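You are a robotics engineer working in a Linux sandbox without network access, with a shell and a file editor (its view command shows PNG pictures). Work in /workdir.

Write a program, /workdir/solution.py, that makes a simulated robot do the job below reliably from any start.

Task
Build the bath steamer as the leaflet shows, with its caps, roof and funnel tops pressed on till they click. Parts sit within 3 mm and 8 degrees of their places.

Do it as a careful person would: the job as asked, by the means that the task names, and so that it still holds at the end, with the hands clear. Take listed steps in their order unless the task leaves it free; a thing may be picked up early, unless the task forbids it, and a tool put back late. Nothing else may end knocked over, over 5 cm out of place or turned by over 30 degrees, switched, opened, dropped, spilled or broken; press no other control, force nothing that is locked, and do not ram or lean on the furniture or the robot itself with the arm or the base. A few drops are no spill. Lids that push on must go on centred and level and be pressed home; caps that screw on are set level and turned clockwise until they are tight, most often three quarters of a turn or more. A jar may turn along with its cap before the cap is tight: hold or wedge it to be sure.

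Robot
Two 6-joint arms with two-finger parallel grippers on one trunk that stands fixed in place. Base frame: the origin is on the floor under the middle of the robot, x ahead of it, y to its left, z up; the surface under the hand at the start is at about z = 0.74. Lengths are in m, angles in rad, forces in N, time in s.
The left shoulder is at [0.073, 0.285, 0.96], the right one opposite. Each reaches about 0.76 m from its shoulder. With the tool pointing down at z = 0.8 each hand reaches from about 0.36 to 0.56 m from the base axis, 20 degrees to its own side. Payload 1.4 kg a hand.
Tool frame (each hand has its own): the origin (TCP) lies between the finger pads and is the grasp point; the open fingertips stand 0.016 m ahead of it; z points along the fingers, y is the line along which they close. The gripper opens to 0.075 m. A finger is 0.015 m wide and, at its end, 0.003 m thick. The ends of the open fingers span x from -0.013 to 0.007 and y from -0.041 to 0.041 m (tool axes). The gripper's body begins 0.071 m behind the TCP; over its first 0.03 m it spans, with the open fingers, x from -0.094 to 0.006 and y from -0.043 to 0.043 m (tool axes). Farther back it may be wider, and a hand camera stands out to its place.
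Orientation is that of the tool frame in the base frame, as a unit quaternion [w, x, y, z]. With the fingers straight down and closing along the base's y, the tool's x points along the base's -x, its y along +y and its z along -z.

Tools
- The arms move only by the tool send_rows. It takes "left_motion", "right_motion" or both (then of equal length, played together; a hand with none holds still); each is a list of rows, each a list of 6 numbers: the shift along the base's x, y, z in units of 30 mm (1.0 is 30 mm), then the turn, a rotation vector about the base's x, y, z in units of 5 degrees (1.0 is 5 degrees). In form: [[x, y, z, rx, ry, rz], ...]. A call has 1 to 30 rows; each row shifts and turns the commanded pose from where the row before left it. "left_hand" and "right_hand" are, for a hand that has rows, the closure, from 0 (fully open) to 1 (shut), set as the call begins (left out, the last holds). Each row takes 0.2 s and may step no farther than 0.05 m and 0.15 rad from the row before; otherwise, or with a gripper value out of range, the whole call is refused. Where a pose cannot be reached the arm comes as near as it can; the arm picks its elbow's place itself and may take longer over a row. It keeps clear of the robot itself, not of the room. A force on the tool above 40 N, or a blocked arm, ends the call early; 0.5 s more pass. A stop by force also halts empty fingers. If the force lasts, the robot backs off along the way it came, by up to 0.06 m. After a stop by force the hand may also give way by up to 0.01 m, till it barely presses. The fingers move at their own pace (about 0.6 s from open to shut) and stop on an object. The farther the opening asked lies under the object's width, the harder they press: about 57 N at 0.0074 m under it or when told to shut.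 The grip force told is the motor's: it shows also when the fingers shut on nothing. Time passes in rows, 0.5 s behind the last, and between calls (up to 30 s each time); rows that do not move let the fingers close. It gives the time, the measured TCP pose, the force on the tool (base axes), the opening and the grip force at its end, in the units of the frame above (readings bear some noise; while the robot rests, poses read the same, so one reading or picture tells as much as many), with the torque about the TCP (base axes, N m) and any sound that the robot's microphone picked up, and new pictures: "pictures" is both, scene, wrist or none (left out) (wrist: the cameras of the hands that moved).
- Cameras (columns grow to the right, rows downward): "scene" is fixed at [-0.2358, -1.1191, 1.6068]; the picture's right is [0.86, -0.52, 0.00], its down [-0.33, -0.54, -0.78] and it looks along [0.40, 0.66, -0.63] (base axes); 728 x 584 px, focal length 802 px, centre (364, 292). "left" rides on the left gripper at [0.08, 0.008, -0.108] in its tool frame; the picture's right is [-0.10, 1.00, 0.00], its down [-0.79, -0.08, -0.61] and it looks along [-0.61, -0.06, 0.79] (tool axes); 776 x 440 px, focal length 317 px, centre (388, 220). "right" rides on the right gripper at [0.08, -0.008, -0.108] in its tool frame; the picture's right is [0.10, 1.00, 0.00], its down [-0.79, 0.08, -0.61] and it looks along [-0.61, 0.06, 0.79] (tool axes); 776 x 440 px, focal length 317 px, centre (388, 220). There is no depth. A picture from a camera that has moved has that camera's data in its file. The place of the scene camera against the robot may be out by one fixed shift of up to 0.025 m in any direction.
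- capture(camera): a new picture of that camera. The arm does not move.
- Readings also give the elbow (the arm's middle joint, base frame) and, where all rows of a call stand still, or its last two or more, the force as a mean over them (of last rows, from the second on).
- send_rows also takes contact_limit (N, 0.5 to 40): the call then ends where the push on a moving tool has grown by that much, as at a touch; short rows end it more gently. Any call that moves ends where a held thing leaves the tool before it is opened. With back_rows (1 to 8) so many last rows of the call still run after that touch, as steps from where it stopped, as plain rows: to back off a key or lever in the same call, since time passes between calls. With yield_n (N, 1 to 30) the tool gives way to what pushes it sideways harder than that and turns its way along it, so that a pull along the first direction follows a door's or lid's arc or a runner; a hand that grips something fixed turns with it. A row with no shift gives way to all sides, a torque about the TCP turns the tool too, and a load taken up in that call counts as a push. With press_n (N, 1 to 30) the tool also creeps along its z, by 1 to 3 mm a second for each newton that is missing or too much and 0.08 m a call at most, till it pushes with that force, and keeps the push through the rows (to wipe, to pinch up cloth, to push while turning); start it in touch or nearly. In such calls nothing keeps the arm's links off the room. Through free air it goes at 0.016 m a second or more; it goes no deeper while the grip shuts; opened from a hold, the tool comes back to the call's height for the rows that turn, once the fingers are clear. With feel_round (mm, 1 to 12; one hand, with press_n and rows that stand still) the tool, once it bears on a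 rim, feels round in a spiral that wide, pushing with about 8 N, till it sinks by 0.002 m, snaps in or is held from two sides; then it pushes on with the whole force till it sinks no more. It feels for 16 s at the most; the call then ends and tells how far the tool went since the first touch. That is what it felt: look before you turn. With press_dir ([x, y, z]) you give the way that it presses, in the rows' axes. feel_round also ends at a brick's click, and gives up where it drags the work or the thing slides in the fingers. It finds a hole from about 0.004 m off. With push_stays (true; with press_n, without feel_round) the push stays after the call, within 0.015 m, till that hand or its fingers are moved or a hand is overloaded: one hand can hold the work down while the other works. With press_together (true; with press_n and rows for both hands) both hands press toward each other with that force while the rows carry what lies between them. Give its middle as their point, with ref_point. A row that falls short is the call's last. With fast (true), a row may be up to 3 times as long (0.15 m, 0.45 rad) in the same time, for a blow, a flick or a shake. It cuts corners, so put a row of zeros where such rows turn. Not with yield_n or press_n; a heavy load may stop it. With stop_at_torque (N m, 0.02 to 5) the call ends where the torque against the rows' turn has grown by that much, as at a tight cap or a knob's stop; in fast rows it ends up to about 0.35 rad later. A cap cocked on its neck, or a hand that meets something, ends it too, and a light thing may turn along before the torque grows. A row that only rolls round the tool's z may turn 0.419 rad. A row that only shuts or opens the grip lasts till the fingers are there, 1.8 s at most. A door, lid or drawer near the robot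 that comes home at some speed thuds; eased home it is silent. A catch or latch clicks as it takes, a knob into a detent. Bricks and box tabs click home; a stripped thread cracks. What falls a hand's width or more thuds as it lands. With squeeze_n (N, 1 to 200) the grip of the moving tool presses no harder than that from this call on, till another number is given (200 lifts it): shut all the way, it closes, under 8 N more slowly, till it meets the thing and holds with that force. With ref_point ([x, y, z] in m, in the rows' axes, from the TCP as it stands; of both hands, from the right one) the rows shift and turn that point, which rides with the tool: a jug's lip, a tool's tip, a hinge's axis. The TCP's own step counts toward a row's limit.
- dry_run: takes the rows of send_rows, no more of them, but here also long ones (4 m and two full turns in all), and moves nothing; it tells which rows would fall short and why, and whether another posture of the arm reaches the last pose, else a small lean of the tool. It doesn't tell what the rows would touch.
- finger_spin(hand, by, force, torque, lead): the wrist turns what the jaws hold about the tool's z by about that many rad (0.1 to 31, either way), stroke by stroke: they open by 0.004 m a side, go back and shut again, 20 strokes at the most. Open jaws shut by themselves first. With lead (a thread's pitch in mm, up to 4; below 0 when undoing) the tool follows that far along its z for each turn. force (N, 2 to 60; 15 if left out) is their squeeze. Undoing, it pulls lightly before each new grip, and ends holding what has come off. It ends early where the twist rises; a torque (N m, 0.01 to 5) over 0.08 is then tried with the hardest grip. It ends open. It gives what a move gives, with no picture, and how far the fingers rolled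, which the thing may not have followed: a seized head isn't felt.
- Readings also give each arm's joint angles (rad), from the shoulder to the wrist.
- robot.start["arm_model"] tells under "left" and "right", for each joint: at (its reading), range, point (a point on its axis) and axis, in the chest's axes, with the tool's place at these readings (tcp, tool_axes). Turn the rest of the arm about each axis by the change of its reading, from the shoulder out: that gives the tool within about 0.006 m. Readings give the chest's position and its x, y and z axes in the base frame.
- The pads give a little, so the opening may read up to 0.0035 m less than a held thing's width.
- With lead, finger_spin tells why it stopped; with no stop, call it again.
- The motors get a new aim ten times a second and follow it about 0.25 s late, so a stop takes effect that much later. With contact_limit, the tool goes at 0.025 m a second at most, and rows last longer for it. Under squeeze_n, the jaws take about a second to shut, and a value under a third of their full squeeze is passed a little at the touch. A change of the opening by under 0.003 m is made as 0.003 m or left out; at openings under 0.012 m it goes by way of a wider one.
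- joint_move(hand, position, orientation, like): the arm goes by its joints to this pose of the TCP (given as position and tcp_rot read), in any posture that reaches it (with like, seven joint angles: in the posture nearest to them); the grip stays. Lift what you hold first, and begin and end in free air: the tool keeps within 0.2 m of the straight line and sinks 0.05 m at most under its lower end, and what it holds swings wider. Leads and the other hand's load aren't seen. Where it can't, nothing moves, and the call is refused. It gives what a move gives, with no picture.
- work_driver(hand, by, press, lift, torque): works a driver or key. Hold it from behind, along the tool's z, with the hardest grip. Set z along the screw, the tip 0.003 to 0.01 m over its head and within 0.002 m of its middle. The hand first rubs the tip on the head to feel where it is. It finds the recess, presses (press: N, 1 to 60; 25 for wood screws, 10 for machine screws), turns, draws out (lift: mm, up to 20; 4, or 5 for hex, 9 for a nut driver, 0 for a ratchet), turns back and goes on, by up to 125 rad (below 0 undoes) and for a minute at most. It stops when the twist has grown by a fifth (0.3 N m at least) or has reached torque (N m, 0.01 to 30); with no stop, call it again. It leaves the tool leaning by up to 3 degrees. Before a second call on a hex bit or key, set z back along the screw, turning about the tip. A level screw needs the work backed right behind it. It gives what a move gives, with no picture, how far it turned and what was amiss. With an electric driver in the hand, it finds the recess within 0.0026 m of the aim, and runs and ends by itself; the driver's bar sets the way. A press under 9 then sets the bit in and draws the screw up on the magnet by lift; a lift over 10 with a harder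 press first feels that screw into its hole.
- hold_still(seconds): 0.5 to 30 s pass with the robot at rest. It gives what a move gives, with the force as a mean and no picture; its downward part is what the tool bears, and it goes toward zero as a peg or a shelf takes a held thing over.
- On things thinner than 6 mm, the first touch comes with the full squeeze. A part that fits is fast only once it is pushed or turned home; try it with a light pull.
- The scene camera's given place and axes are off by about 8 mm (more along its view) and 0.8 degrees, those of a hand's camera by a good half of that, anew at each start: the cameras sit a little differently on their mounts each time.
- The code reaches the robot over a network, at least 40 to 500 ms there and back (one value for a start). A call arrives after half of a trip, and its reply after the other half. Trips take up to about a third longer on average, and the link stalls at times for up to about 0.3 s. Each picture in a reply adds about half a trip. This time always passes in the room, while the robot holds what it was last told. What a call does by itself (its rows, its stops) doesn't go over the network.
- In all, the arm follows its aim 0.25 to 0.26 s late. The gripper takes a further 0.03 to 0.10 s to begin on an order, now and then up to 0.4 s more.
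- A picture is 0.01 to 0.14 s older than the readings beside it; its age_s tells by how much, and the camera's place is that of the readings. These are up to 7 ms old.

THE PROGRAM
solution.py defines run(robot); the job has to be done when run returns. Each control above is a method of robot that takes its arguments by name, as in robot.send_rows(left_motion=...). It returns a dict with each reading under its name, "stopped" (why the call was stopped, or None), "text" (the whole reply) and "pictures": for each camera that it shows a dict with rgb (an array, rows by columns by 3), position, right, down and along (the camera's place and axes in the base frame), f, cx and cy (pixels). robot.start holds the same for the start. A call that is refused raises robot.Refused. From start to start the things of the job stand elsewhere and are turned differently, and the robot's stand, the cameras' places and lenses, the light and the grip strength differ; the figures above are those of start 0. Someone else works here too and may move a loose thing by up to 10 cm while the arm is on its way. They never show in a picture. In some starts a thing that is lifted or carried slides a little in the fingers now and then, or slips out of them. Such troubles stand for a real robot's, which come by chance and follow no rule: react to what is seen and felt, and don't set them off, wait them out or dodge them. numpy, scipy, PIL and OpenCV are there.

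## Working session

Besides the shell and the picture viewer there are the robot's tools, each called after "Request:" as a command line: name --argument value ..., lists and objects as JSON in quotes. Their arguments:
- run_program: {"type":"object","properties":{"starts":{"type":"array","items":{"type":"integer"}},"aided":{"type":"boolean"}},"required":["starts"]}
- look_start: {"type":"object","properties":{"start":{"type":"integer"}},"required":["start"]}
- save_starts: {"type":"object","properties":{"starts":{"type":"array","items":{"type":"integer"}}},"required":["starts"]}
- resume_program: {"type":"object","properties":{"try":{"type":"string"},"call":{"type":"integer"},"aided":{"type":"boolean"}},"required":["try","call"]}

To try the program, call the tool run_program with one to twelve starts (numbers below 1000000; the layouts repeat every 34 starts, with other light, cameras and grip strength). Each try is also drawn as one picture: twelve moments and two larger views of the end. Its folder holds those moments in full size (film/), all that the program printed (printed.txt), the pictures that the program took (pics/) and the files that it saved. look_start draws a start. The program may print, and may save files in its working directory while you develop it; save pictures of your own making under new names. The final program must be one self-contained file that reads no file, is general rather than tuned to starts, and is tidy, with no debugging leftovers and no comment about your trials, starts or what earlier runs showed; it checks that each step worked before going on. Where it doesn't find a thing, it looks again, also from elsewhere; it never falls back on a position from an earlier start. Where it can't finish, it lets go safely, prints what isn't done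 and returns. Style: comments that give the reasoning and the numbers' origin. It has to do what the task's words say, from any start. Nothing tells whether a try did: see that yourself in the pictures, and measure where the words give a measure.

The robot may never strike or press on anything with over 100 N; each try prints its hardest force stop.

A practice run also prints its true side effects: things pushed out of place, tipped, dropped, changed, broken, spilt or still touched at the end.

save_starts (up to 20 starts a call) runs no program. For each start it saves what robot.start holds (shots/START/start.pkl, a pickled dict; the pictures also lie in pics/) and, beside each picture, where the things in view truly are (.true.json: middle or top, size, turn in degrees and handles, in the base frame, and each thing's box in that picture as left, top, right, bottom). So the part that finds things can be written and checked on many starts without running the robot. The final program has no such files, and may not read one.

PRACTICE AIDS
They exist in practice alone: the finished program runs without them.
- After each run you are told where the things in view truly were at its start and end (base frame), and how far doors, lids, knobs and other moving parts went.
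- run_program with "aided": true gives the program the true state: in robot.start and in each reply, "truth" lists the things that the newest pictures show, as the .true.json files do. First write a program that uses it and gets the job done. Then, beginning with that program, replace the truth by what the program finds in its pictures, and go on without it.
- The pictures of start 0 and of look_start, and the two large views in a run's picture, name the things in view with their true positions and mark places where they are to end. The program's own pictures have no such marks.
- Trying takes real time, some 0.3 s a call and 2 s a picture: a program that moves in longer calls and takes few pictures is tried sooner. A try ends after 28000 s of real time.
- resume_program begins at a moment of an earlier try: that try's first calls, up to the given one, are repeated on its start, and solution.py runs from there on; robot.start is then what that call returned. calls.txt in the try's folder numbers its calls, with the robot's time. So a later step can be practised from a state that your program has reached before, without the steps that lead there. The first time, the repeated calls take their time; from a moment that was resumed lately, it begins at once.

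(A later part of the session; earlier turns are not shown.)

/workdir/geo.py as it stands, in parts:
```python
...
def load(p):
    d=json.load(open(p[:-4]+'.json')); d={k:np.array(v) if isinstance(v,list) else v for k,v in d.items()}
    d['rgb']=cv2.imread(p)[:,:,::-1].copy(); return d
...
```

View /workdir/v/a.png

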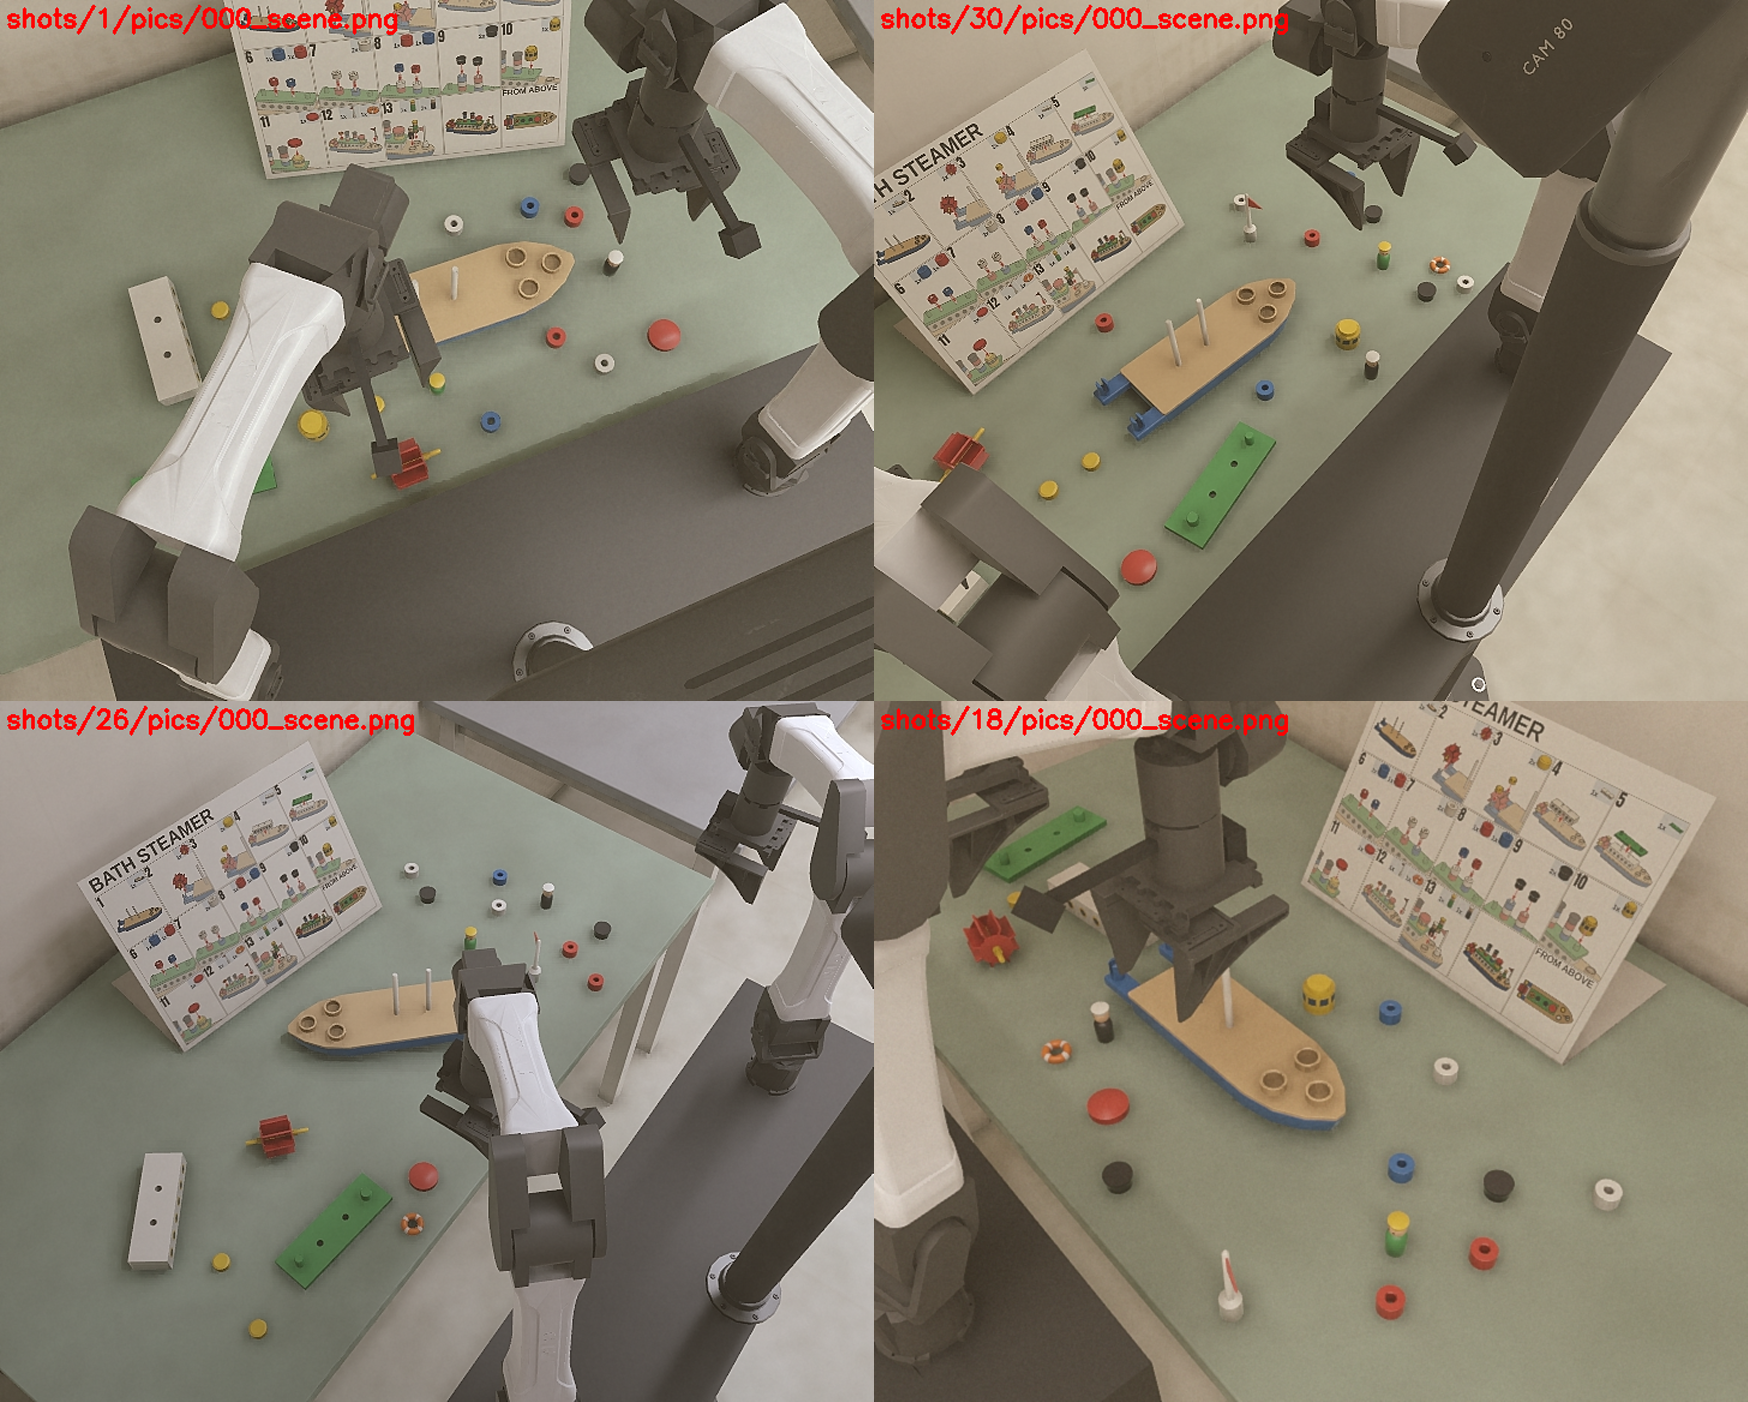

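```bash
cd /workdir; cat > solution.py <<'E'
import numpy as np, pickle
from scipy.spatial.transform import Rotation as Rot
DOWN=np.diag([-1.,1,-1])
def q2m(q): return Rot.from_quat([q[1],q[2],q[3],q[0]]).as_matrix()
def rz(a): return Rot.from_euler('z',a,degrees=True).as_matrix()
def ry(a): return Rot.from_euler('y',a,degrees=True).as_matrix()
class Arm:
    def __init__(s,robot,side):
        s.r=robot;s.side=side;s.last=robot.start
        s.cp,s.cR=s.pose()
    def pose(s): return np.array(s.last[s.side+'_position']),q2m(s.last[s.side+'_tcp_rot'])
    def go(s,p,R,pics=None,step=.03,still=0,**k):
        d=np.array(p)-s.cp; w=Rot.from_matrix(R@s.cR.T).as_rotvec()
        n=max(1,int(np.ceil(max(np.linalg.norm(d)/step,np.linalg.norm(w)/.12))))
        rows=[list(d/n/.03)+list(np.degrees(w)/n/5)]*n+[[0]*6]*still
        k[s.side+'_motion']=rows
        if pics:k['pictures']=pics
        s.last=s.r.send_rows(**k)
        s.cp,s.cR=np.array(p,float),R
        mp,mR=s.pose()
        print('t',s.last['clock'],'cmd',np.round(p,4),'err mm',np.round((mp-p)*1e3,1),'deg',np.round(np.degrees(Rot.from_matrix(mR@R.T).as_rotvec()),2),s.last[s.side+'_force'],s.last['stopped'])
        return s.last
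def run(robot):
    a=Arm(robot,'right')
    print(robot.start.get('truth'))
    r=a.go([.35,-.2,1.0],DOWN,'wrist')
    print(r['text']); print(r.keys()); print(r.get('truth'))
    for i in range(3): a.go([.35,-.2,1.0],DOWN)
    print(robot.dry_run(right_motion=[[10,0,-5,0,0,0],[5,0,0,0,0,0]]))
    for z in (.98,.88):
      for y in (-.25,-.13,-.01)[::1 if z>.9 else -1]:
        x=.645-.12*(y+.17)+(z-.74)*.5-.07
        a.go([x,y,z],ry(-50)@DOWN,'wrist',still=2)
    a.go([.5,-.14,.95],ry(-50)@DOWN,'both',still=2)
    r=robot.capture(camera='right'); print(r.keys(), r['text'])
E
```

```text
(no output)
```

Request:
run_program --starts '[0]' --aided true

```text
start 0: the program ran to its end; ended at 24 s after 13 calls; force stops 2, the hardest at 40 N; side effects: none; picture: runs/004_start0/film.png
truly, at the start (base frame, m): steamer hull middle [0.371, -0.192, 0.806], turned -91.0 degrees; paddle wheel middle [0.3, 0.052, 0.766], turned -79.0 degrees; saloon middle [0.51, 0.072, 0.755], turned -103.0 degrees; upper deck middle [0.285, 0.21, 0.753], turned 140.0 degrees; wheelhouse middle [0.265, -0.218, 0.757], turned 24.0 degrees; lifebuoy middle [0.481, -0.363, 0.745], turned -177.0 degrees; red funnel ring middle [0.212, -0.296, 0.748], turned 99.0 degrees; blue funnel ring middle [0.273, -0.401, 0.748], turned -9.0 degrees; white funnel ring middle [0.468, -0.064, 0.748], turned 37.0 degrees; white funnel ring middle [0.293, -0.494, 0.748], turned 63.0 degrees; blue funnel ring middle [0.569, -0.233, 0.748], turned 34.0 degrees; red funnel ring middle [0.492, -0.443, 0.748], turned -118.0 degrees; toy captain middle [0.194, -0.563, 0.763], turned 11.0 degrees; toy sailor middle [0.491, -0.284, 0.763], turned 21.0 degrees; mast middle [0.347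, -0.494, 0.788], turned -87.0 degrees; bearing cap middle [0.404, 0.23, 0.746], turned 113.0 degrees
truly, at the end (base frame, m): steamer hull middle [0.371, -0.192, 0.806], turned -91.0 degrees; paddle wheel middle [0.3, 0.052, 0.766], turned -79.0 degrees; saloon middle [0.51, 0.072, 0.755], turned -103.0 degrees; upper deck middle [0.285, 0.21, 0.753], turned 140.0 degrees; wheelhouse middle [0.265, -0.218, 0.757], turned 24.0 degrees; lifebuoy middle [0.481, -0.363, 0.745], turned -177.0 degrees; red funnel ring middle [0.212, -0.296, 0.748], turned 99.0 degrees; blue funnel ring middle [0.273, -0.401, 0.748], turned -9.0 degrees; white funnel ring middle [0.468, -0.064, 0.748], turned 37.0 degrees; white funnel ring middle [0.293, -0.494, 0.748], turned 63.0 degrees; blue funnel ring middle [0.569, -0.233, 0.748], turned 34.0 degrees; red funnel ring middle [0.492, -0.443, 0.748], turned -118.0 degrees; toy captain middle [0.194, -0.563, 0.763], turned 11.0 degrees; toy sailor middle [0.491, -0.284, 0.763], turned 21.0 degrees; mast middle [0.347, -0.494, 0.788], turned -87.0 degrees; bearing cap middle [0.404, 0.23, 0.746], turned 113.0 degrees
, 'foot_top_z': [0.74, 0.756]}, {'name': 'blue funnel ring', 'centre': [0.273, -0.401, 0.748], 'size': [0.025, 0.025, 0.016], 'yaw': -9.0, 'tilt': 0, 'foot_top_z': [0.74, 0.756]}, {'name': 'white funnel ring', 'centre': [0.468, -0.064, 0.748], 'size': [0.025, 0.025, 0.016], 'yaw': 37.0, 'tilt': 0, 'foot_top_z': [0.74, 0.756]}, {'name': 'white funnel ring', 'centre': [0.293, -0.494, 0.748], 'size': [0.025, 0.025, 0.016], 'yaw': 63.0, 'tilt': 0, 'foot_top_z': [0.74, 0.756]}, {'name': 'blue funnel ring', 'centre': [0.569, -0.233, 0.748], 'size': [0.025, 0.025, 0.016], 'yaw': 34.0, 'tilt': 0, 'foot_top_z': [0.74, 0.756]},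 {'name': 'red funnel ring', 'centre': [0.492, -0.443, 0.748], 'size': [0.025, 0.025, 0.016], 'yaw': -118.0, 'tilt': 0, 'foot_top_z': [0.74, 0.756]}, {'name': 'toy captain', 'centre': [0.194, -0.563, 0.763], 'size': [0.02, 0.02, 0.047], 'yaw': 11.0, 'tilt': 0, 'foot_top_z': [0.74, 0.787]}, {'name': 'toy sailor', 'centre': [0.491, -0.284, 0.763], 'size': [0.02, 0.02, 0.047], 'yaw': 21.0, 'tilt': 0, 'foot_top_z': [0.74, 0.787]}, {'name': 'mast', 'centre': [0.347, -0.494, 0.788], 'size': [0.04, 0.02, 0.097], 'yaw': -87.0, 'tilt': 0, 'foot_top_z': [0.74, 0.837]}, {'name': 'bearing cap', 'centre': [0.404, 0.23, 0.746], 'size': [0.023, 0.023, 0.012], 'yaw': 113.0, 'tilt': 0, 'foot_top_z': [0.74, 0.752]}], 'pictures': {}}
t 9.7 cmd [ 0.7046 -0.25    0.98  ] err mm [2.4 0.4 4.6] deg [ 0.1  -1.08 -0.21] [-3.0, 1.0, -0.3] None
t 11.5 cmd [ 0.6902 -0.13    0.98  ] err mm [ -1.5 -75.5 -34.2] deg [-1.03  5.08  0.03] [2.7, 0.9, 0.5] stopped in row 4 (right hand): the force on the tool passed its limit at 40 N (the readings are from after the stop); the commanded pose is now the measured one
t 13.1 cmd [ 0.6758 -0.01    0.98  ] err mm [   0.8 -175.7  -63.6] deg [-1.89  9.03  0.26] [3.0, 0.1, 0.3] stopped in row 3 (right hand): the force on the tool passed its limit at 40 N (the readings are from after the stop); the commanded pose is now the measured one
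t 15.3 cmd [ 0.6258 -0.01    0.88  ] err mm [   1.2 -177.   -61.1] deg [-2.5   8.89  0.48] [3.4, 1.4, -0.6] None
t 17.8 cmd [ 0.6402 -0.13    0.88  ] err mm [   3.9 -173.5  -55.4] deg [-1.22  7.91  0.44] [0.6, -0.1, 0.0] None
t 20.3 cmd [ 0.6546 -0.25    0.88  ] err mm [   4.1 -172.4  -55.6] deg [-1.01  7.55  0.54] [-3.3, 1.1, 0.7] None
t 23.1 cmd [ 0.5  -0.14  0.95] err mm [   1.9 -176.   -60. ] deg [-1.67  8.52  0.87] [1.3, -0.2, 0.2] None
dict_keys(['stopped', 'text', 'taken', 'truth', 'pictures']) taken
```

```bash
cd /workdir; ls runs/004_start0/*; cut -c1-400 runs/004_start0/printed.txt; cat runs/004_start0/calls.txt | cut -c1-200
```

```text
runs/004_start0/calls.txt
runs/004_start0/film.png
runs/004_start0/printed.txt
runs/004_start0/solution.py

runs/004_start0/film:
00_0s.png
01_0s.png
02_5s.png
03_5s.png
04_11s.png
05_11s.png
06_18s.png
07_18s.png
08_23s.png
09_23s.png
10_24s.png
11_24s.png

runs/004_start0/pics:
000_left.json
000_left.png
000_right.json
000_right.png
000_scene.json
000_scene.png
001_right.json
001_right.png
007_right.json
007_right.png
008_right.json
008_right.png
010_right.json
010_right.png
011_right.json
011_right.png
012_right.json
012_right.png
014_right.json
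014_right.png
015_right.json
015_right.png
015_scene.json
015_scene.png
016_right.json
016_right.png
[{'name': 'steamer hull', 'centre': [0.371, -0.192, 0.806], 'size': [0.328, 0.1, 0.132], 'yaw': -91.0, 'tilt': 0, 'foot_top_z': [0.74, 0.872]}, {'name': 'paddle wheel', 'centre': [0.3, 0.052, 0.766], 'size': [0.052, 0.09, 0.052], 'yaw': -79.0, 'tilt': 0, 'foot_top_z': [0.74, 0.792]}, {'name': 'saloon', 'centre': [0.51, 0.072, 0.755], 'size': [0.16, 0.052, 0.03], 'yaw': -103.0, 'tilt': 0, 'foot_top
t 1.9 cmd [ 0.35 -0.2   1.  ] err mm [ 0.1  0.8 -0.8] deg [ 0.34 -0.46  0.34] [-2.4, -0.9, -1.0] None
clock: 1.9
left_position: [0.2725, -0.009, 0.9706]
left_tcp_rot: [-0.001, 0.003, 1.0, -0.004]
left_force: [-0.2, -0.2, -0.3]
left_torque: [0.0, 0.0, -0.03]
left_grip_width: 0.0749
left_gripper_force: 0.1
left_joint angles: [0.876, 0.511, 0.0, 1.218, 1.408, 1.564, 0.869]
left_elbow: [0.156, 0.1852, 1.1901]
right_position: [0.3501, -0.1992, 0.9992]
right_tcp_rot: [0.004, -0.003, 1.0, 0.003]
right_force: [-2.4, -0.9, -1.0]
right_torque: [0.0, 0.0, -0.01]
right_grip_width: 0.0749
right_gripper_force: 0.3
right_joint angles: [0.291, 0.293, 0.0, 1.41, 1.429, 1.567, 0.284]
right_elbow: [0.152, -0.272, 1.2129]
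right joints allow a turn about the tool's z of: [1.745, -2.443]
chest position: [-0.0001, 0.0, 0.96]
chest axes: [[1.0, 0.0, 0.0], [0.0, 1.0, 0.0], [0.0, 0.0, 1.0]]
dict_keys(['stopped', 'text', 'clock', 'left_position', 'left_tcp_rot', 'left_force', 'left_torque', 'left_grip_width', 'left_gripper_force', 'left_joint angles', 'left_elbow', 'right_position', 'right_tcp_rot', 'right_force', 'right_torque', 'right_grip_width', 'right_gripper_force', 'right_joint angles', 'right_elbow', "right joints allow a turn about the tool's z of", 'chest position', 'chest a
[{'name': 'steamer hull', 'centre': [0.371, -0.192, 0.806], 'size': [0.328, 0.1, 0.132], 'yaw': -91.0, 'tilt': 0, 'foot_top_z': [0.74, 0.872]}, {'name': 'paddle wheel', 'centre': [0.3, 0.052, 0.766], 'size': [0.052, 0.09, 0.052], 'yaw': -79.0, 'tilt': 0, 'foot_top_z': [0.74, 0.792]}, {'name': 'saloon', 'centre': [0.51, 0.072, 0.755], 'size': [0.16, 0.052, 0.03], 'yaw': -103.0, 'tilt': 0, 'foot_top
t 3.2 cmd [ 0.35 -0.2   1.  ] err mm [ 0.   0.9 -0.6] deg [ 0.34 -0.46  0.46] [-2.7, -0.4, -0.8] None
t 4.3 cmd [ 0.35 -0.2   1.  ] err mm [ 0.1  0.9 -0.6] deg [ 0.34 -0.46  0.46] [-3.0, 0.1, -0.7] None
t 5.5 cmd [ 0.35 -0.2   1.  ] err mm [ 0.1  0.9 -0.6] deg [ 0.34 -0.46  0.46] [-1.9, 0.1, -0.5] None
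{'stopped': None, 'text': 'right hand would fall short: row 1, 2 (row 1: joint 4 at its end (1 is at the shoulder); short by 0.187 m and 0.0 rad; no clear posture reaches the last pose from here)', 'right hand would fall short': 'row 1, 2 (row 1: joint 4 at its end (1 is at the shoulder); short by 0.187 m and 0.0 rad; no clear posture reaches the last pose from here)', 'truth': [{'name': 'steamer 
t 9.7 cmd [ 0.7046 -0.25    0.98  ] err mm [2.4 0.4 4.6] deg [ 0.1  -1.08 -0.21] [-3.0, 1.0, -0.3] None
t 11.5 cmd [ 0.6902 -0.13    0.98  ] err mm [ -1.5 -75.5 -34.2] deg [-1.03  5.08  0.03] [2.7, 0.9, 0.5] stopped in row 4 (right hand): the force on the tool passed its limit at 40 N (the readings are from after the stop); the commanded pose is now the measured one
t 13.1 cmd [ 0.6758 -0.01    0.98  ] err mm [   0.8 -175.7  -63.6] deg [-1.89  9.03  0.26] [3.0, 0.1, 0.3] stopped in row 3 (right hand): the force on the tool passed its limit at 40 N (the readings are from after the stop); the commanded pose is now the measured one
t 15.3 cmd [ 0.6258 -0.01    0.88  ] err mm [   1.2 -177.   -61.1] deg [-2.5   8.89  0.48] [3.4, 1.4, -0.6] None
t 17.8 cmd [ 0.6402 -0.13    0.88  ] err mm [   3.9 -173.5  -55.4] deg [-1.22  7.91  0.44] [0.6, -0.1, 0.0] None
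t 20.3 cmd [ 0.6546 -0.25    0.88  ] err mm [   4.1 -172.4  -55.6] deg [-1.01  7.55  0.54] [-3.3, 1.1, 0.7] None
t 23.1 cmd [ 0.5  -0.14  0.95] err mm [   1.9 -176.   -60. ] deg [-1.67  8.52  0.87] [1.3, -0.2, 0.2] None
dict_keys(['stopped', 'text', 'taken', 'truth', 'pictures']) taken
1 1.9 s send_rows
2 3.2 s send_rows
3 4.3 s send_rows
4 5.5 s send_rows
5 5.8 s dry_run
6 9.7 s send_rows
7 11.5 s send_rows
8 13.1 s send_rows
9 15.3 s send_rows
10 17.8 s send_rows
11 20.3 s send_rows
12 23.1 s send_rows
13 24.0 s capture
```

View /workdir/runs/004_start0/film.png

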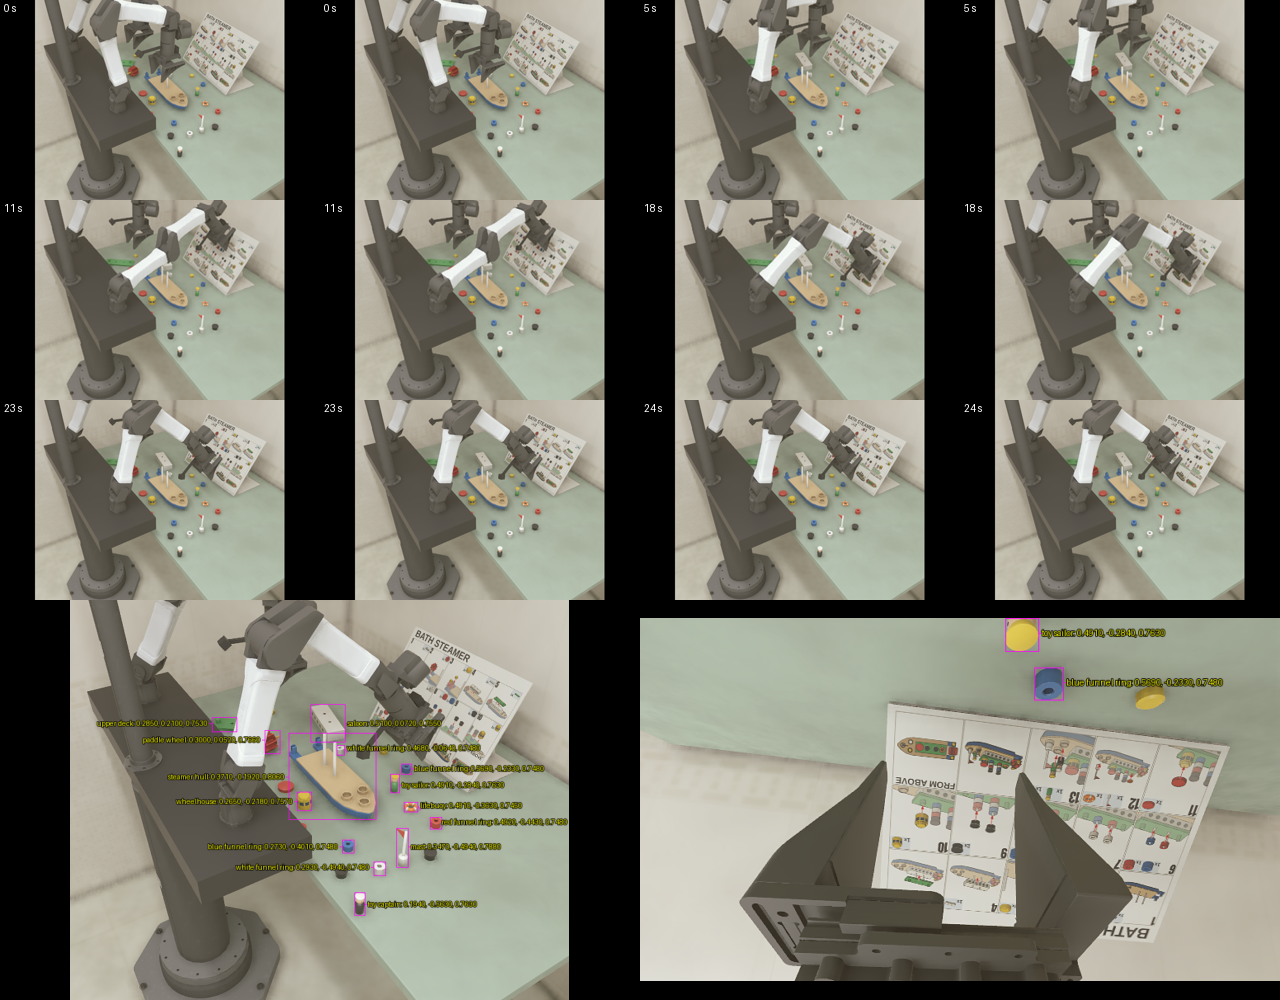

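```bash
cd /workdir; python3 -c "
import cv2
i=cv2.imread('runs/004_start0/pics/007_right.png')[::-1,::-1]
cv2.imwrite('v/a.png',cv2.resize(i,None,fx=2,fy=2,interpolation=cv2.INTER_CUBIC))"
```

```text
(no output)
```

View /workdir/v/a.png

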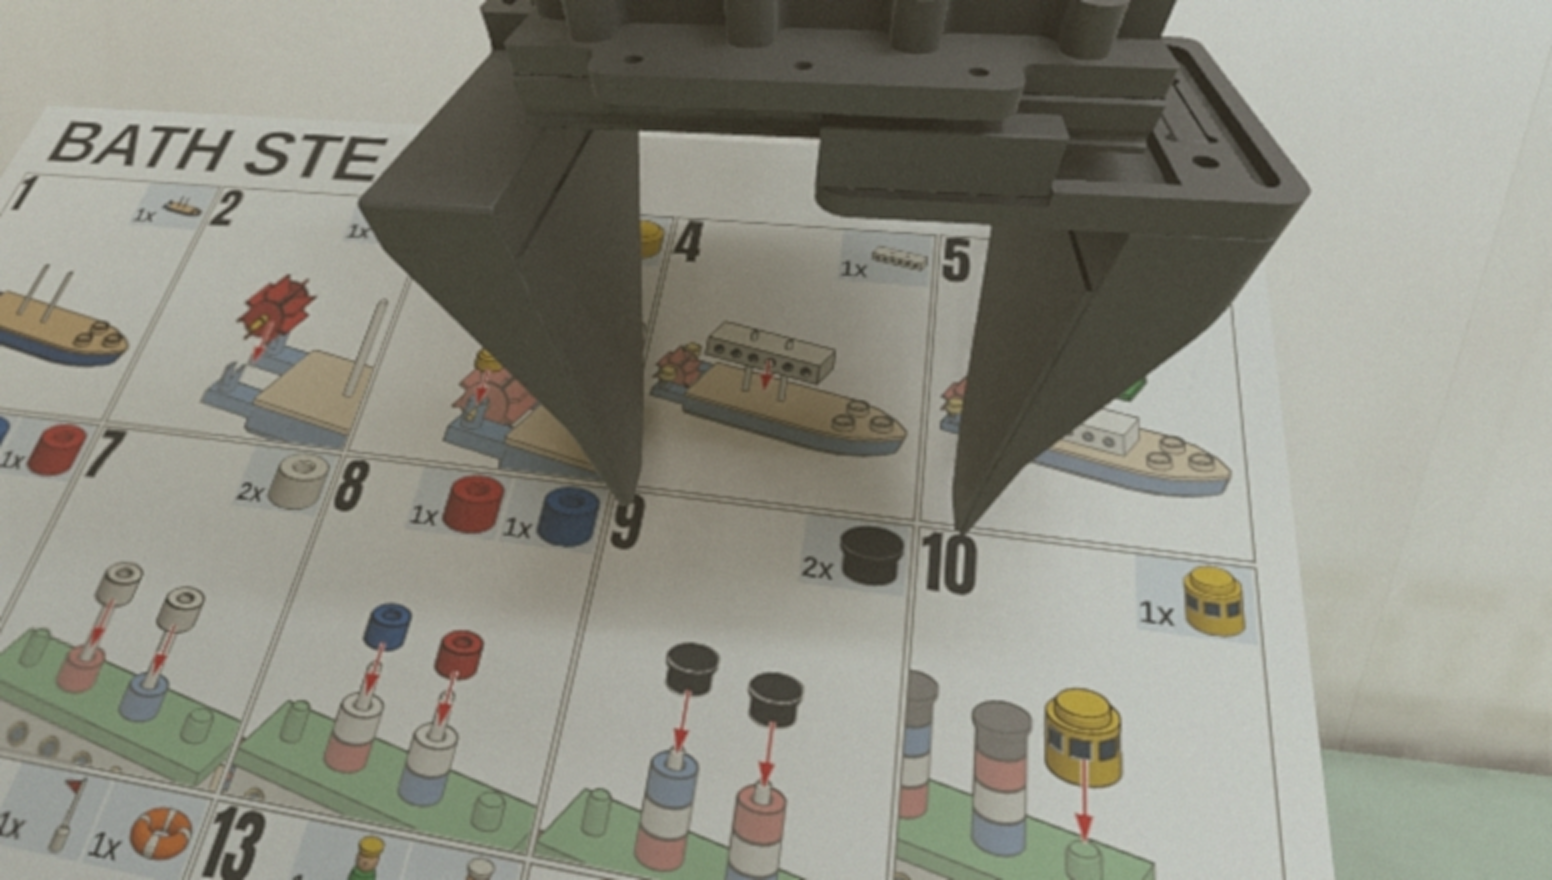

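```bash
cd /workdir; cat > reach.py <<'E'
import json,pickle,numpy as np
from scipy.spatial.transform import Rotation as Rot
np.set_printoptions(precision=4,suppress=True,linewidth=200)
d=pickle.load(open('shots/0/start.pkl','rb'))
for s in (0,1,8):
  d=pickle.load(open(f'shots/{s}/start.pkl','rb'))
  for side in ('left','right'):
    m=d['arm_model'][side]
    idx=[0,1,3,4,5,6]
    P=np.array(m['point'])[idx];A=np.array(m['axis'])[idx];q0=np.array(m['at'])[idx]
    t=np.array(m['tcp']);R=np.array(m['tool_axes']).T
    for i in range(6):
        r=Rot.from_rotvec(-A[i]*q0[i]).as_matrix()
        P[i+1:]=(P[i+1:]-P[i])@r.T+P[i];A[i+1:]=A[i+1:]@r.T;t=r@(t-P[i])+P[i];R=r@R
    if s==0: print(side);print(np.c_[P,A])
    print(t,R.ravel())
for s in range(34):
    th=json.load(open(f'shots/{s}/pics/000_scene.true.json'))['things']
    o=[]
    for t in th:
        c=np.array(t['centre'][:2])
        f=lambda c:(np.linalg.norm(c-[.06,.3]),np.linalg.norm(c-[.06,-.3]))
        if 'hull' in t['name']:
            u=np.array([np.cos(np.radians(t['yaw'])),np.sin(np.radians(t['yaw']))])
            o.append('%4d stern %2.0f/%2.0f mid %2.0f/%2.0f bow %2.0f/%2.0f |'%(t['yaw'],*(100*np.array(f(c-.15*u)+f(c-.02*u)+f(c+.13*u)))))
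        else:
            l,r=f(c); n=t['name']
            o.append((n[:2]+'%2.0f/%2.0f'%(l*100,r*100)) if r>.6 or n[:2] in 'pa sa up be' else '%2.0f'%(r*100))
    print(s,' '.join(o))
E
python3 reach.py
```

```text
left
[[ 0.06    0.3    -0.0409  0.      0.     -1.    ]
 [ 0.08    0.3     0.     -0.      1.      0.    ]
 [ 0.0801  0.3     0.264  -0.      1.     -0.    ]
 [ 0.02    0.3     0.5089 -0.      1.     -0.    ]
 [-0.0195  0.3001  0.5829 -1.     -0.      0.    ]
 [ 0.02    0.2648  0.5829 -0.      1.     -0.0001]]
[0.064  0.1338 0.5829] [ 1.      0.0001  0.      0.0001  0.     -1.     -0.      1.      0.0001]
right
[[ 0.06   -0.3    -0.0409  0.      0.      1.    ]
 [ 0.08   -0.3    -0.     -0.      1.      0.    ]
 [ 0.08   -0.3     0.264  -0.      1.     -0.    ]
 [ 0.02   -0.3     0.509  -0.      1.     -0.    ]
 [-0.0195 -0.3     0.583   1.      0.      0.0002]
 [ 0.02   -0.2647  0.583   0.      1.     -0.    ]]
[ 0.064  -0.1337  0.583 ] [ 1.      0.0002  0.      0.0001 -0.0001  1.      0.0002 -1.     -0.    ]
[0.0641 0.1337 0.583 ] [ 1.      0.0001  0.      0.      0.     -1.      0.      1.     -0.0001]
[ 0.064  -0.1337  0.5831] [ 1.      0.0001 -0.0002  0.0002  0.0002  1.      0.     -1.      0.0001]
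[0.0639 0.1337 0.5829] [ 1.     -0.     -0.0001 -0.0001 -0.     -1.      0.0001  1.      0.    ]
[ 0.0639 -0.1337  0.583 ] [ 1.      0.     -0.0001  0.     -0.0001  1.      0.     -1.     -0.0001]
0  -91 stern 46/41 mid 57/34 bow 69/31 | pa35/43 sa50/58 up24/56 22 43 15 24 47 30 51 46 30 43 35 be35/63
1  -92 stern 41/51 mid 49/42 bow 60/35 | pa28/40 sa43/74 up23/65 52 46 28 44 21 48 30 40 31 38 46 be45/69
2   91 stern 67/34 mid 56/37 bow 45/45 | pa65/47 sa50/63 up29/52 50 29 46 51 23 54 32 re102/65 46 37 26 be42/66
3  -91 stern 59/51 mid 68/46 bow 80/45 | pa52/56 sa63/71 up35/55 33 26 55 45 54 43 36 49 38 37 31 be49/39
4  -90 stern 40/52 mid 48/43 bow 60/36 | pa37/61 sa55/59 up26/60 23 28 54 25 31 35 28 18 45 20 20 be49/66
5  163 stern 76/56 mid 65/45 bow 52/33 | pa37/63 sa61/76 up41/47 24 25 48 bl110/62 42 57 42 50 57 35 42 be60/56
6  -87 stern 46/57 mid 54/49 bow 65/44 | pa52/72 sa54/85 up31/71 53 li63/69 re65/63 53 45 28 bl77/62 53 40 34 56 be40/43
7  -92 stern 54/53 mid 62/46 bow 73/43 | pa48/56 sa55/69 up35/55 27 38 33 35 46 wh77/64 59 28 54 40 58 be64/69
8  -83 stern 50/53 mid 59/48 bow 71/46 | pa45/58 sa53/70 up29/58 46 39 re92/60 bl75/67 58 49 34 53 40 29 56 be34/73
9  -91 stern 53/39 mid 63/34 bow 76/34 | pa34/43 sa49/56 up28/61 21 27 43 35 28 41 46 54 38 27 31 be24/46
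10   41 stern 63/40 mid 64/52 bow 68/67 | pa42/73 sa61/80 up40/60 54 36 37 bl95/60 wh86/62 31 29 38 47 50 33 be34/63
11  -90 stern 46/45 mid 56/38 bow 68/34 | pa33/64 sa68/75 up29/46 45 56 26 32 54 31 35 34 26 49 41 be23/59
12  -90 stern 48/43 mid 58/37 bow 71/34 | pa32/50 sa31/65 up49/58 48 48 49 37 31 23 31 40 24 45 50 be31/38
13  -92 stern 47/46 mid 56/39 bow 68/35 | pa38/66 sa55/62 up34/50 56 31 43 51 37 45 27 24 31 18 53 be45/61
14  -94 stern 41/53 mid 48/44 bow 59/36 | pa32/75 sa48/68 up27/59 21 37 41 28 41 46 52 30 46 21 27 be38/70
15  -94 stern 51/52 mid 59/44 bow 70/40 | pa48/59 sa41/68 up22/58 37 31 35 31 28 55 54 24 43 45 33 be31/47
16  -92 stern 48/41 mid 58/34 bow 70/31 | pa59/73 sa44/65 up28/55 31 49 21 35 42 52 16 47 22 37 46 be37/42
17  -89 stern 41/51 mid 49/42 bow 61/36 | pa37/64 sa53/68 up31/40 27 38 20 21 50 49 36 31 24 40 35 be24/62
18  -88 stern 49/50 mid 58/43 bow 70/40 | pa31/54 sa45/61 up44/76 53 37 35 56 54 58 42 45 40 38 22 be36/64
19  -90 stern 51/56 mid 59/49 bow 70/45 | pa67/85 sa65/68 up34/67 wh48/66 32 48 bl78/62 26 wh83/61 33 60 35 47 53 be52/76
20  -90 stern 54/53 mid 62/47 bow 74/44 | pa62/72 sa59/81 up34/58 31 34 33 46 41 44 37 55 58 50 45 be45/34
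21 -107 stern 53/57 mid 57/47 bow 65/39 | pa55/79 sa67/89 up65/68 wh30/76 51 53 28 36 42 bl73/64 60 56 42 32 be46/75
22  -82 stern 41/60 mid 49/53 bow 59/47 | pa25/60 sa40/38 up31/79 52 34 24 29 50 32 35 58 46 40 53 be36/67
23  -69 stern 54/63 mid 64/61 bow 76/61 | pa50/75 sa60/79 up38/71 53 39 48 43 50 37 53 50 38 to85/61 ma95/71 be65/91
24  -90 stern 54/53 mid 62/47 bow 74/44 | pa34/67 sa63/67 up36/52 42 35 48 57 54 55 39 re91/61 43 33 27 be54/74
25   92 stern 73/41 mid 63/43 bow 52/49 | pa52/84 sa55/69 up41/67 52 39 33 52 wh93/63 wh95/61 32 40 55 33 50 be35/57
26   47 stern 67/42 mid 66/53 bow 69/67 | pa55/69 sa58/86 up39/63 38 52 39 59 54 wh98/70 32 32 50 52 40 be47/78
27  -92 stern 55/42 mid 64/37 bow 77/37 | pa47/49 sa53/69 up46/30 47 59 50 22 47 38 45 38 33 28 47 be37/41
28  -90 stern 48/50 mid 57/43 bow 69/39 | pa49/67 sa42/80 up32/52 47 55 27 42 38 40 31 28 58 48 38 be48/35
29  -91 stern 58/57 mid 66/51 bow 76/48 | pa62/77 sa69/71 up47/46 wh84/67 40 39 39 52 wh92/66 33 59 47 to106/71 36 be47/72
30  -96 stern 47/52 mid 54/43 bow 65/36 | pa50/72 sa42/77 up35/40 24 27 59 50 22 55 33 41 19 31 48 be40/61
31  -89 stern 46/53 mid 55/45 bow 66/40 | pa59/63 sa51/72 up26/57 27 44 42 52 35 27 22 26 52 to95/67 41 be44/33
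32  -90 stern 53/46 mid 63/41 bow 75/39 | pa46/54 sa64/77 up41/36 53 48 37 46 29 53 49 25 37 26 48 be62/62
33  -90 stern 61/55 mid 69/51 bow 81/49 | pa51/57 sa56/82 up45/45 34 46 38 49 wh92/65 32 40 52 39 43 56 be70/65
```

```bash
cd /workdir; cat > base.py <<'E'
import numpy as np, pickle, time
from scipy.spatial.transform import Rotation as Rot
np.set_printoptions(precision=4,suppress=True,linewidth=200)
DOWN=np.diag([-1.,1,-1])
def q2m(q): return Rot.from_quat([q[1],q[2],q[3],q[0]]).as_matrix()
def rz(a): return Rot.from_euler('z',a,degrees=True).as_matrix()
def ry(a): return Rot.from_euler('y',a,degrees=True).as_matrix()
def rx(a): return Rot.from_euler('x',a,degrees=True).as_matrix()
def ori(yaw,tilt): return rz(yaw)@ry(-tilt)@DOWN
LO=np.array([-2.58,-1.536,.035,-1.536,.035,-2.059]);HI=np.array([3.02,2.059,3.054,1.536,3.107,2.059])
def ik(side,p,R):
    s=1 if side=='right' else -1
    W=np.array(p)-.1663*R[:,2]-.044*R[:,0]-[.06,-.3*s,.96]
    a=np.arctan2(W[1],W[0]); Ra=rz(-np.degrees(a))@R; z=Ra[:,2]
    ph=np.arctan2(z[0],z[2])%(2*np.pi); q5=np.arccos(s*z[1])
    r=np.hypot(W[0],W[1])-.02-.074*np.sin(ph); h=W[2]-.074*np.cos(ph)
    L1,L2=.264,np.hypot(.06,.245); D=np.hypot(r,h)
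    if D>L1+L2: return None
    e=np.arccos((D*D-L1*L1-L2*L2)/2/L1/L2)
    q2=np.arctan2(r,h)-np.arctan2(L2*np.sin(e),L1+L2*np.cos(e)); q3=e+np.arctan2(.06,.245)
    x0=np.array([np.cos(ph),0,-np.sin(ph)])
    roll=np.arctan2(np.cross(x0,Ra[:,0])@z,x0@Ra[:,0])
    return np.array([s*a,q2,q3,ph-q2-q3,q5,s*roll])
def ok(side,p,R,m=.05):
    q=ik(side,p,R)
    return q is not None and (q>LO+m).all() and (q<HI-m).all() and q[2]>.6
LOG=[]
def keep(r,**k):
    d={a:b for a,b in r.items() if a not in('text',)}; d.update(k); LOG.append(d)
def save(): pickle.dump(LOG,open('log.pkl','wb'))
class Arm:
    def __init__(s,robot,side):
        s.r=robot;s.side=side;s.last=robot.start
        s.cp,s.cR=s.pose()
    def pose(s): return np.array(s.last[s.side+'_position']),q2m(s.last[s.side+'_tcp_rot'])
    def go(s,p,R,pics=None,step=.03,still=0,**k):
        p=np.array(p,float)
        d=p-s.cp; w=Rot.from_matrix(R@s.cR.T).as_rotvec()
        n=max(1,int(np.ceil(max(np.linalg.norm(d)/step,np.linalg.norm(w)/.12))))
        rows=[list(d/n/.03)+list(np.degrees(w)/n/5)]*n+[[0]*6]*still
        while len(rows)>30:
            s.r.send_rows(**{s.side+'_motion':rows[:25]}); rows=rows[25:]
        k[s.side+'_motion']=rows
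        if pics:k['pictures']=pics
        t=time.time()
        s.last=s.r.send_rows(**k)
        s.cp,s.cR=p,R
        mp,mR=s.pose()
        keep(s.last,side=s.side,cp=p,cR=R)
        q=ik(s.side,p,R); qm=np.delete(s.last[s.side+'_joint angles'],2)
        print('t',s.last['clock'],'%.1f'%(time.time()-t),p,'e',np.round((mp-p)*1e3,1),'dq',None if q is None else np.round((qm-q)*1e3).astype(int),s.last[s.side+'_force'],s.last['stopped'] or '')
        if s.last['stopped']: s.cp,s.cR=mp,mR
        return s.last
E
cat base.py > solution.py; cat >> solution.py <<'E'
def run(robot):
    keep(robot.start)
    a=Arm(robot,'right'); b=Arm(robot,'left')
    b.go([.3,.3,.95],ori(0,0))
    a.go([.5,-.28,.95],ori(0,40))
    for y in (-.28,-.19,-.1):
        a.go([.63,y,.86],ori(0,40),'wrist',still=1)
    a.go([.65,-.12,.99],ori(0,65),'wrist',still=1)
    a.go([.68,-.28,1.02],ori(0,70),'wrist',still=1)
    a.go([.5,-.28,.95],ori(0,40))
    a.go([.4,-.4,.95],ori(0,0))
    b.go([.5,.1,.95],ori(0,40))
    b.go([.62,.03,.88],ori(-10,45),'wrist',still=1)
    b.go([.65,.03,.99],ori(-10,65),'wrist',still=1)
    b.go([.5,.1,.95],ori(0,40))
    b.go([.3,.3,.95],ori(0,0))
    print('small steps')
    p=np.array([.4,-.4,.88]);R=ori(0,10)
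    a.go(p,R)
    for ax in range(3):
        for d in [1,1,1,1,1,-1,-1,-1,-1,-1,-1,-1]:
            p=p+np.eye(3)[ax]*d*.001
            a.go(p,R)
    save()
    print('.'*1500)
E
```

```text
(no output)
```

Request:
run_program --starts '[0]'

```text
start 0: the program ran to its end; ended at 76 s after 51 calls; force stops 0; side effects: none; picture: runs/005_start0/film.png
truly, at the start (base frame, m): steamer hull middle [0.371, -0.192, 0.806], turned -91.0 degrees; paddle wheel middle [0.3, 0.052, 0.766], turned -79.0 degrees; saloon middle [0.51, 0.072, 0.755], turned -103.0 degrees; upper deck middle [0.285, 0.21, 0.753], turned 140.0 degrees; wheelhouse middle [0.265, -0.218, 0.757], turned 24.0 degrees; lifebuoy middle [0.481, -0.363, 0.745], turned -177.0 degrees; red funnel ring middle [0.212, -0.296, 0.748], turned 99.0 degrees; blue funnel ring middle [0.273, -0.401, 0.748], turned -9.0 degrees; white funnel ring middle [0.468, -0.064, 0.748], turned 37.0 degrees; white funnel ring middle [0.293, -0.494, 0.748], turned 63.0 degrees; blue funnel ring middle [0.569, -0.233, 0.748], turned 34.0 degrees; red funnel ring middle [0.492, -0.443, 0.748], turned -118.0 degrees; toy captain middle [0.194, -0.563, 0.763], turned 11.0 degrees; toy sailor middle [0.491, -0.284, 0.763], turned 21.0 degrees; mast middle [0.347, -0.494, 0.788], turned -87.0 degrees; bearing cap middle [0.404, 0.23, 0.746], turned 113.0 degrees
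truly, at the end (base frame, m): steamer hull middle [0.371, -0.192, 0.806], turned -91.0 degrees; paddle wheel middle [0.3, 0.052, 0.766], turned -79.0 degrees; saloon middle [0.51, 0.072, 0.755], turned -103.0 degrees; upper deck middle [0.285, 0.21, 0.753], turned 140.0 degrees; wheelhouse middle [0.265, -0.218, 0.757], turned 24.0 degrees; lifebuoy middle [0.481, -0.363, 0.745], turned -177.0 degrees; blue funnel ring middle [0.273, -0.401, 0.748], turned -9.0 degrees; white funnel ring middle [0.468, -0.064, 0.748], turned 37.0 degrees; white funnel ring middle [0.293, -0.494, 0.748], turned 63.0 degrees; blue funnel ring middle [0.569, -0.233, 0.748], turned 34.0 degrees; red funnel ring middle [0.492, -0.443, 0.748], turned -118.0 degrees; toy captain middle [0.194, -0.563, 0.763], turned 11.0 degrees; toy sailor middle [0.491, -0.284, 0.763], turned 21.0 degrees; mast middle [0.347, -0.494, 0.788], turned -87.0 degrees; bearing cap middle [0.57, -0.131, 0.746], turned 3.0 degrees; wheelhouse roof middle [0.261, -0.131, 0.747], turned -80.0 degrees
.7 -0.8  0.5] dq [-1  3 -5  2  4  6] [0.6, 0.7, -0.3] 
t 65.3 1.2 [ 0.398 -0.402  0.883] e [-0.3 -0.5 -0.7] dq [-1  4 -2  0  4  6] [-0.6, 0.1, -0.1] 
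t 66.4 0.6 [ 0.398 -0.402  0.884] e [-0.2 -0.5 -1.6] dq [-1  5  0 -3  4  6] [0.5, 0.3, -0.9] 
t 67.6 0.6 [ 0.398 -0.402  0.885] e [ 0.1 -1.1 -1.1] dq [-1  4 -2 -2  4  6] [2.4, -1.1, 0.2] 
t 68.7 0.5 [ 0.398 -0.402  0.884] e [-0.5 -0.7 -0.6] dq [-1  3 -3  2  4  6] [1.2, -0.7, -0.1] 
t 69.8 0.5 [ 0.398 -0.402  0.883] e [-0.5 -0.8  0.3] dq [-1  2 -3  5  4  4] [0.3, -0.7, -0.4] 
t 70.9 1.1 [ 0.398 -0.402  0.882] e [-0.3 -0.5  0.8] dq [-1  3 -6  7  4  6] [0.1, -0.5, -0.2] 
t 72.0 0.5 [ 0.398 -0.402  0.881] e [-0.9 -0.4  0.8] dq [-1  2 -5  9  4  4] [0.9, -0.5, 0.3] 
t 73.1 0.5 [ 0.398 -0.402  0.88 ] e [-0.8 -0.5  1.1] dq [-1  0 -4  8  4  4] [1.3, -0.9, 1.3] 
t 74.2 0.5 [ 0.398 -0.402  0.879] e [-1.1 -0.9  0.7] dq [-1  1 -3  8  4  4] [-2.7, 0.3, 0.4] 
t 75.3 0.6 [ 0.398 -0.402  0.878] e [-1.2 -0.4  1.5] dq [-1  0 -4 10  4  4] [0.7, -0.1, 0.0] 
............................................................................................................................................................................................................................................................................................................................................................................................................................................................................................................................................................................................................................................................................................................................................................................................................................................................................................................................................................................................................................................................................................................................................................................................................................................................................................................................................................................................................................................................................................................................................................
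```

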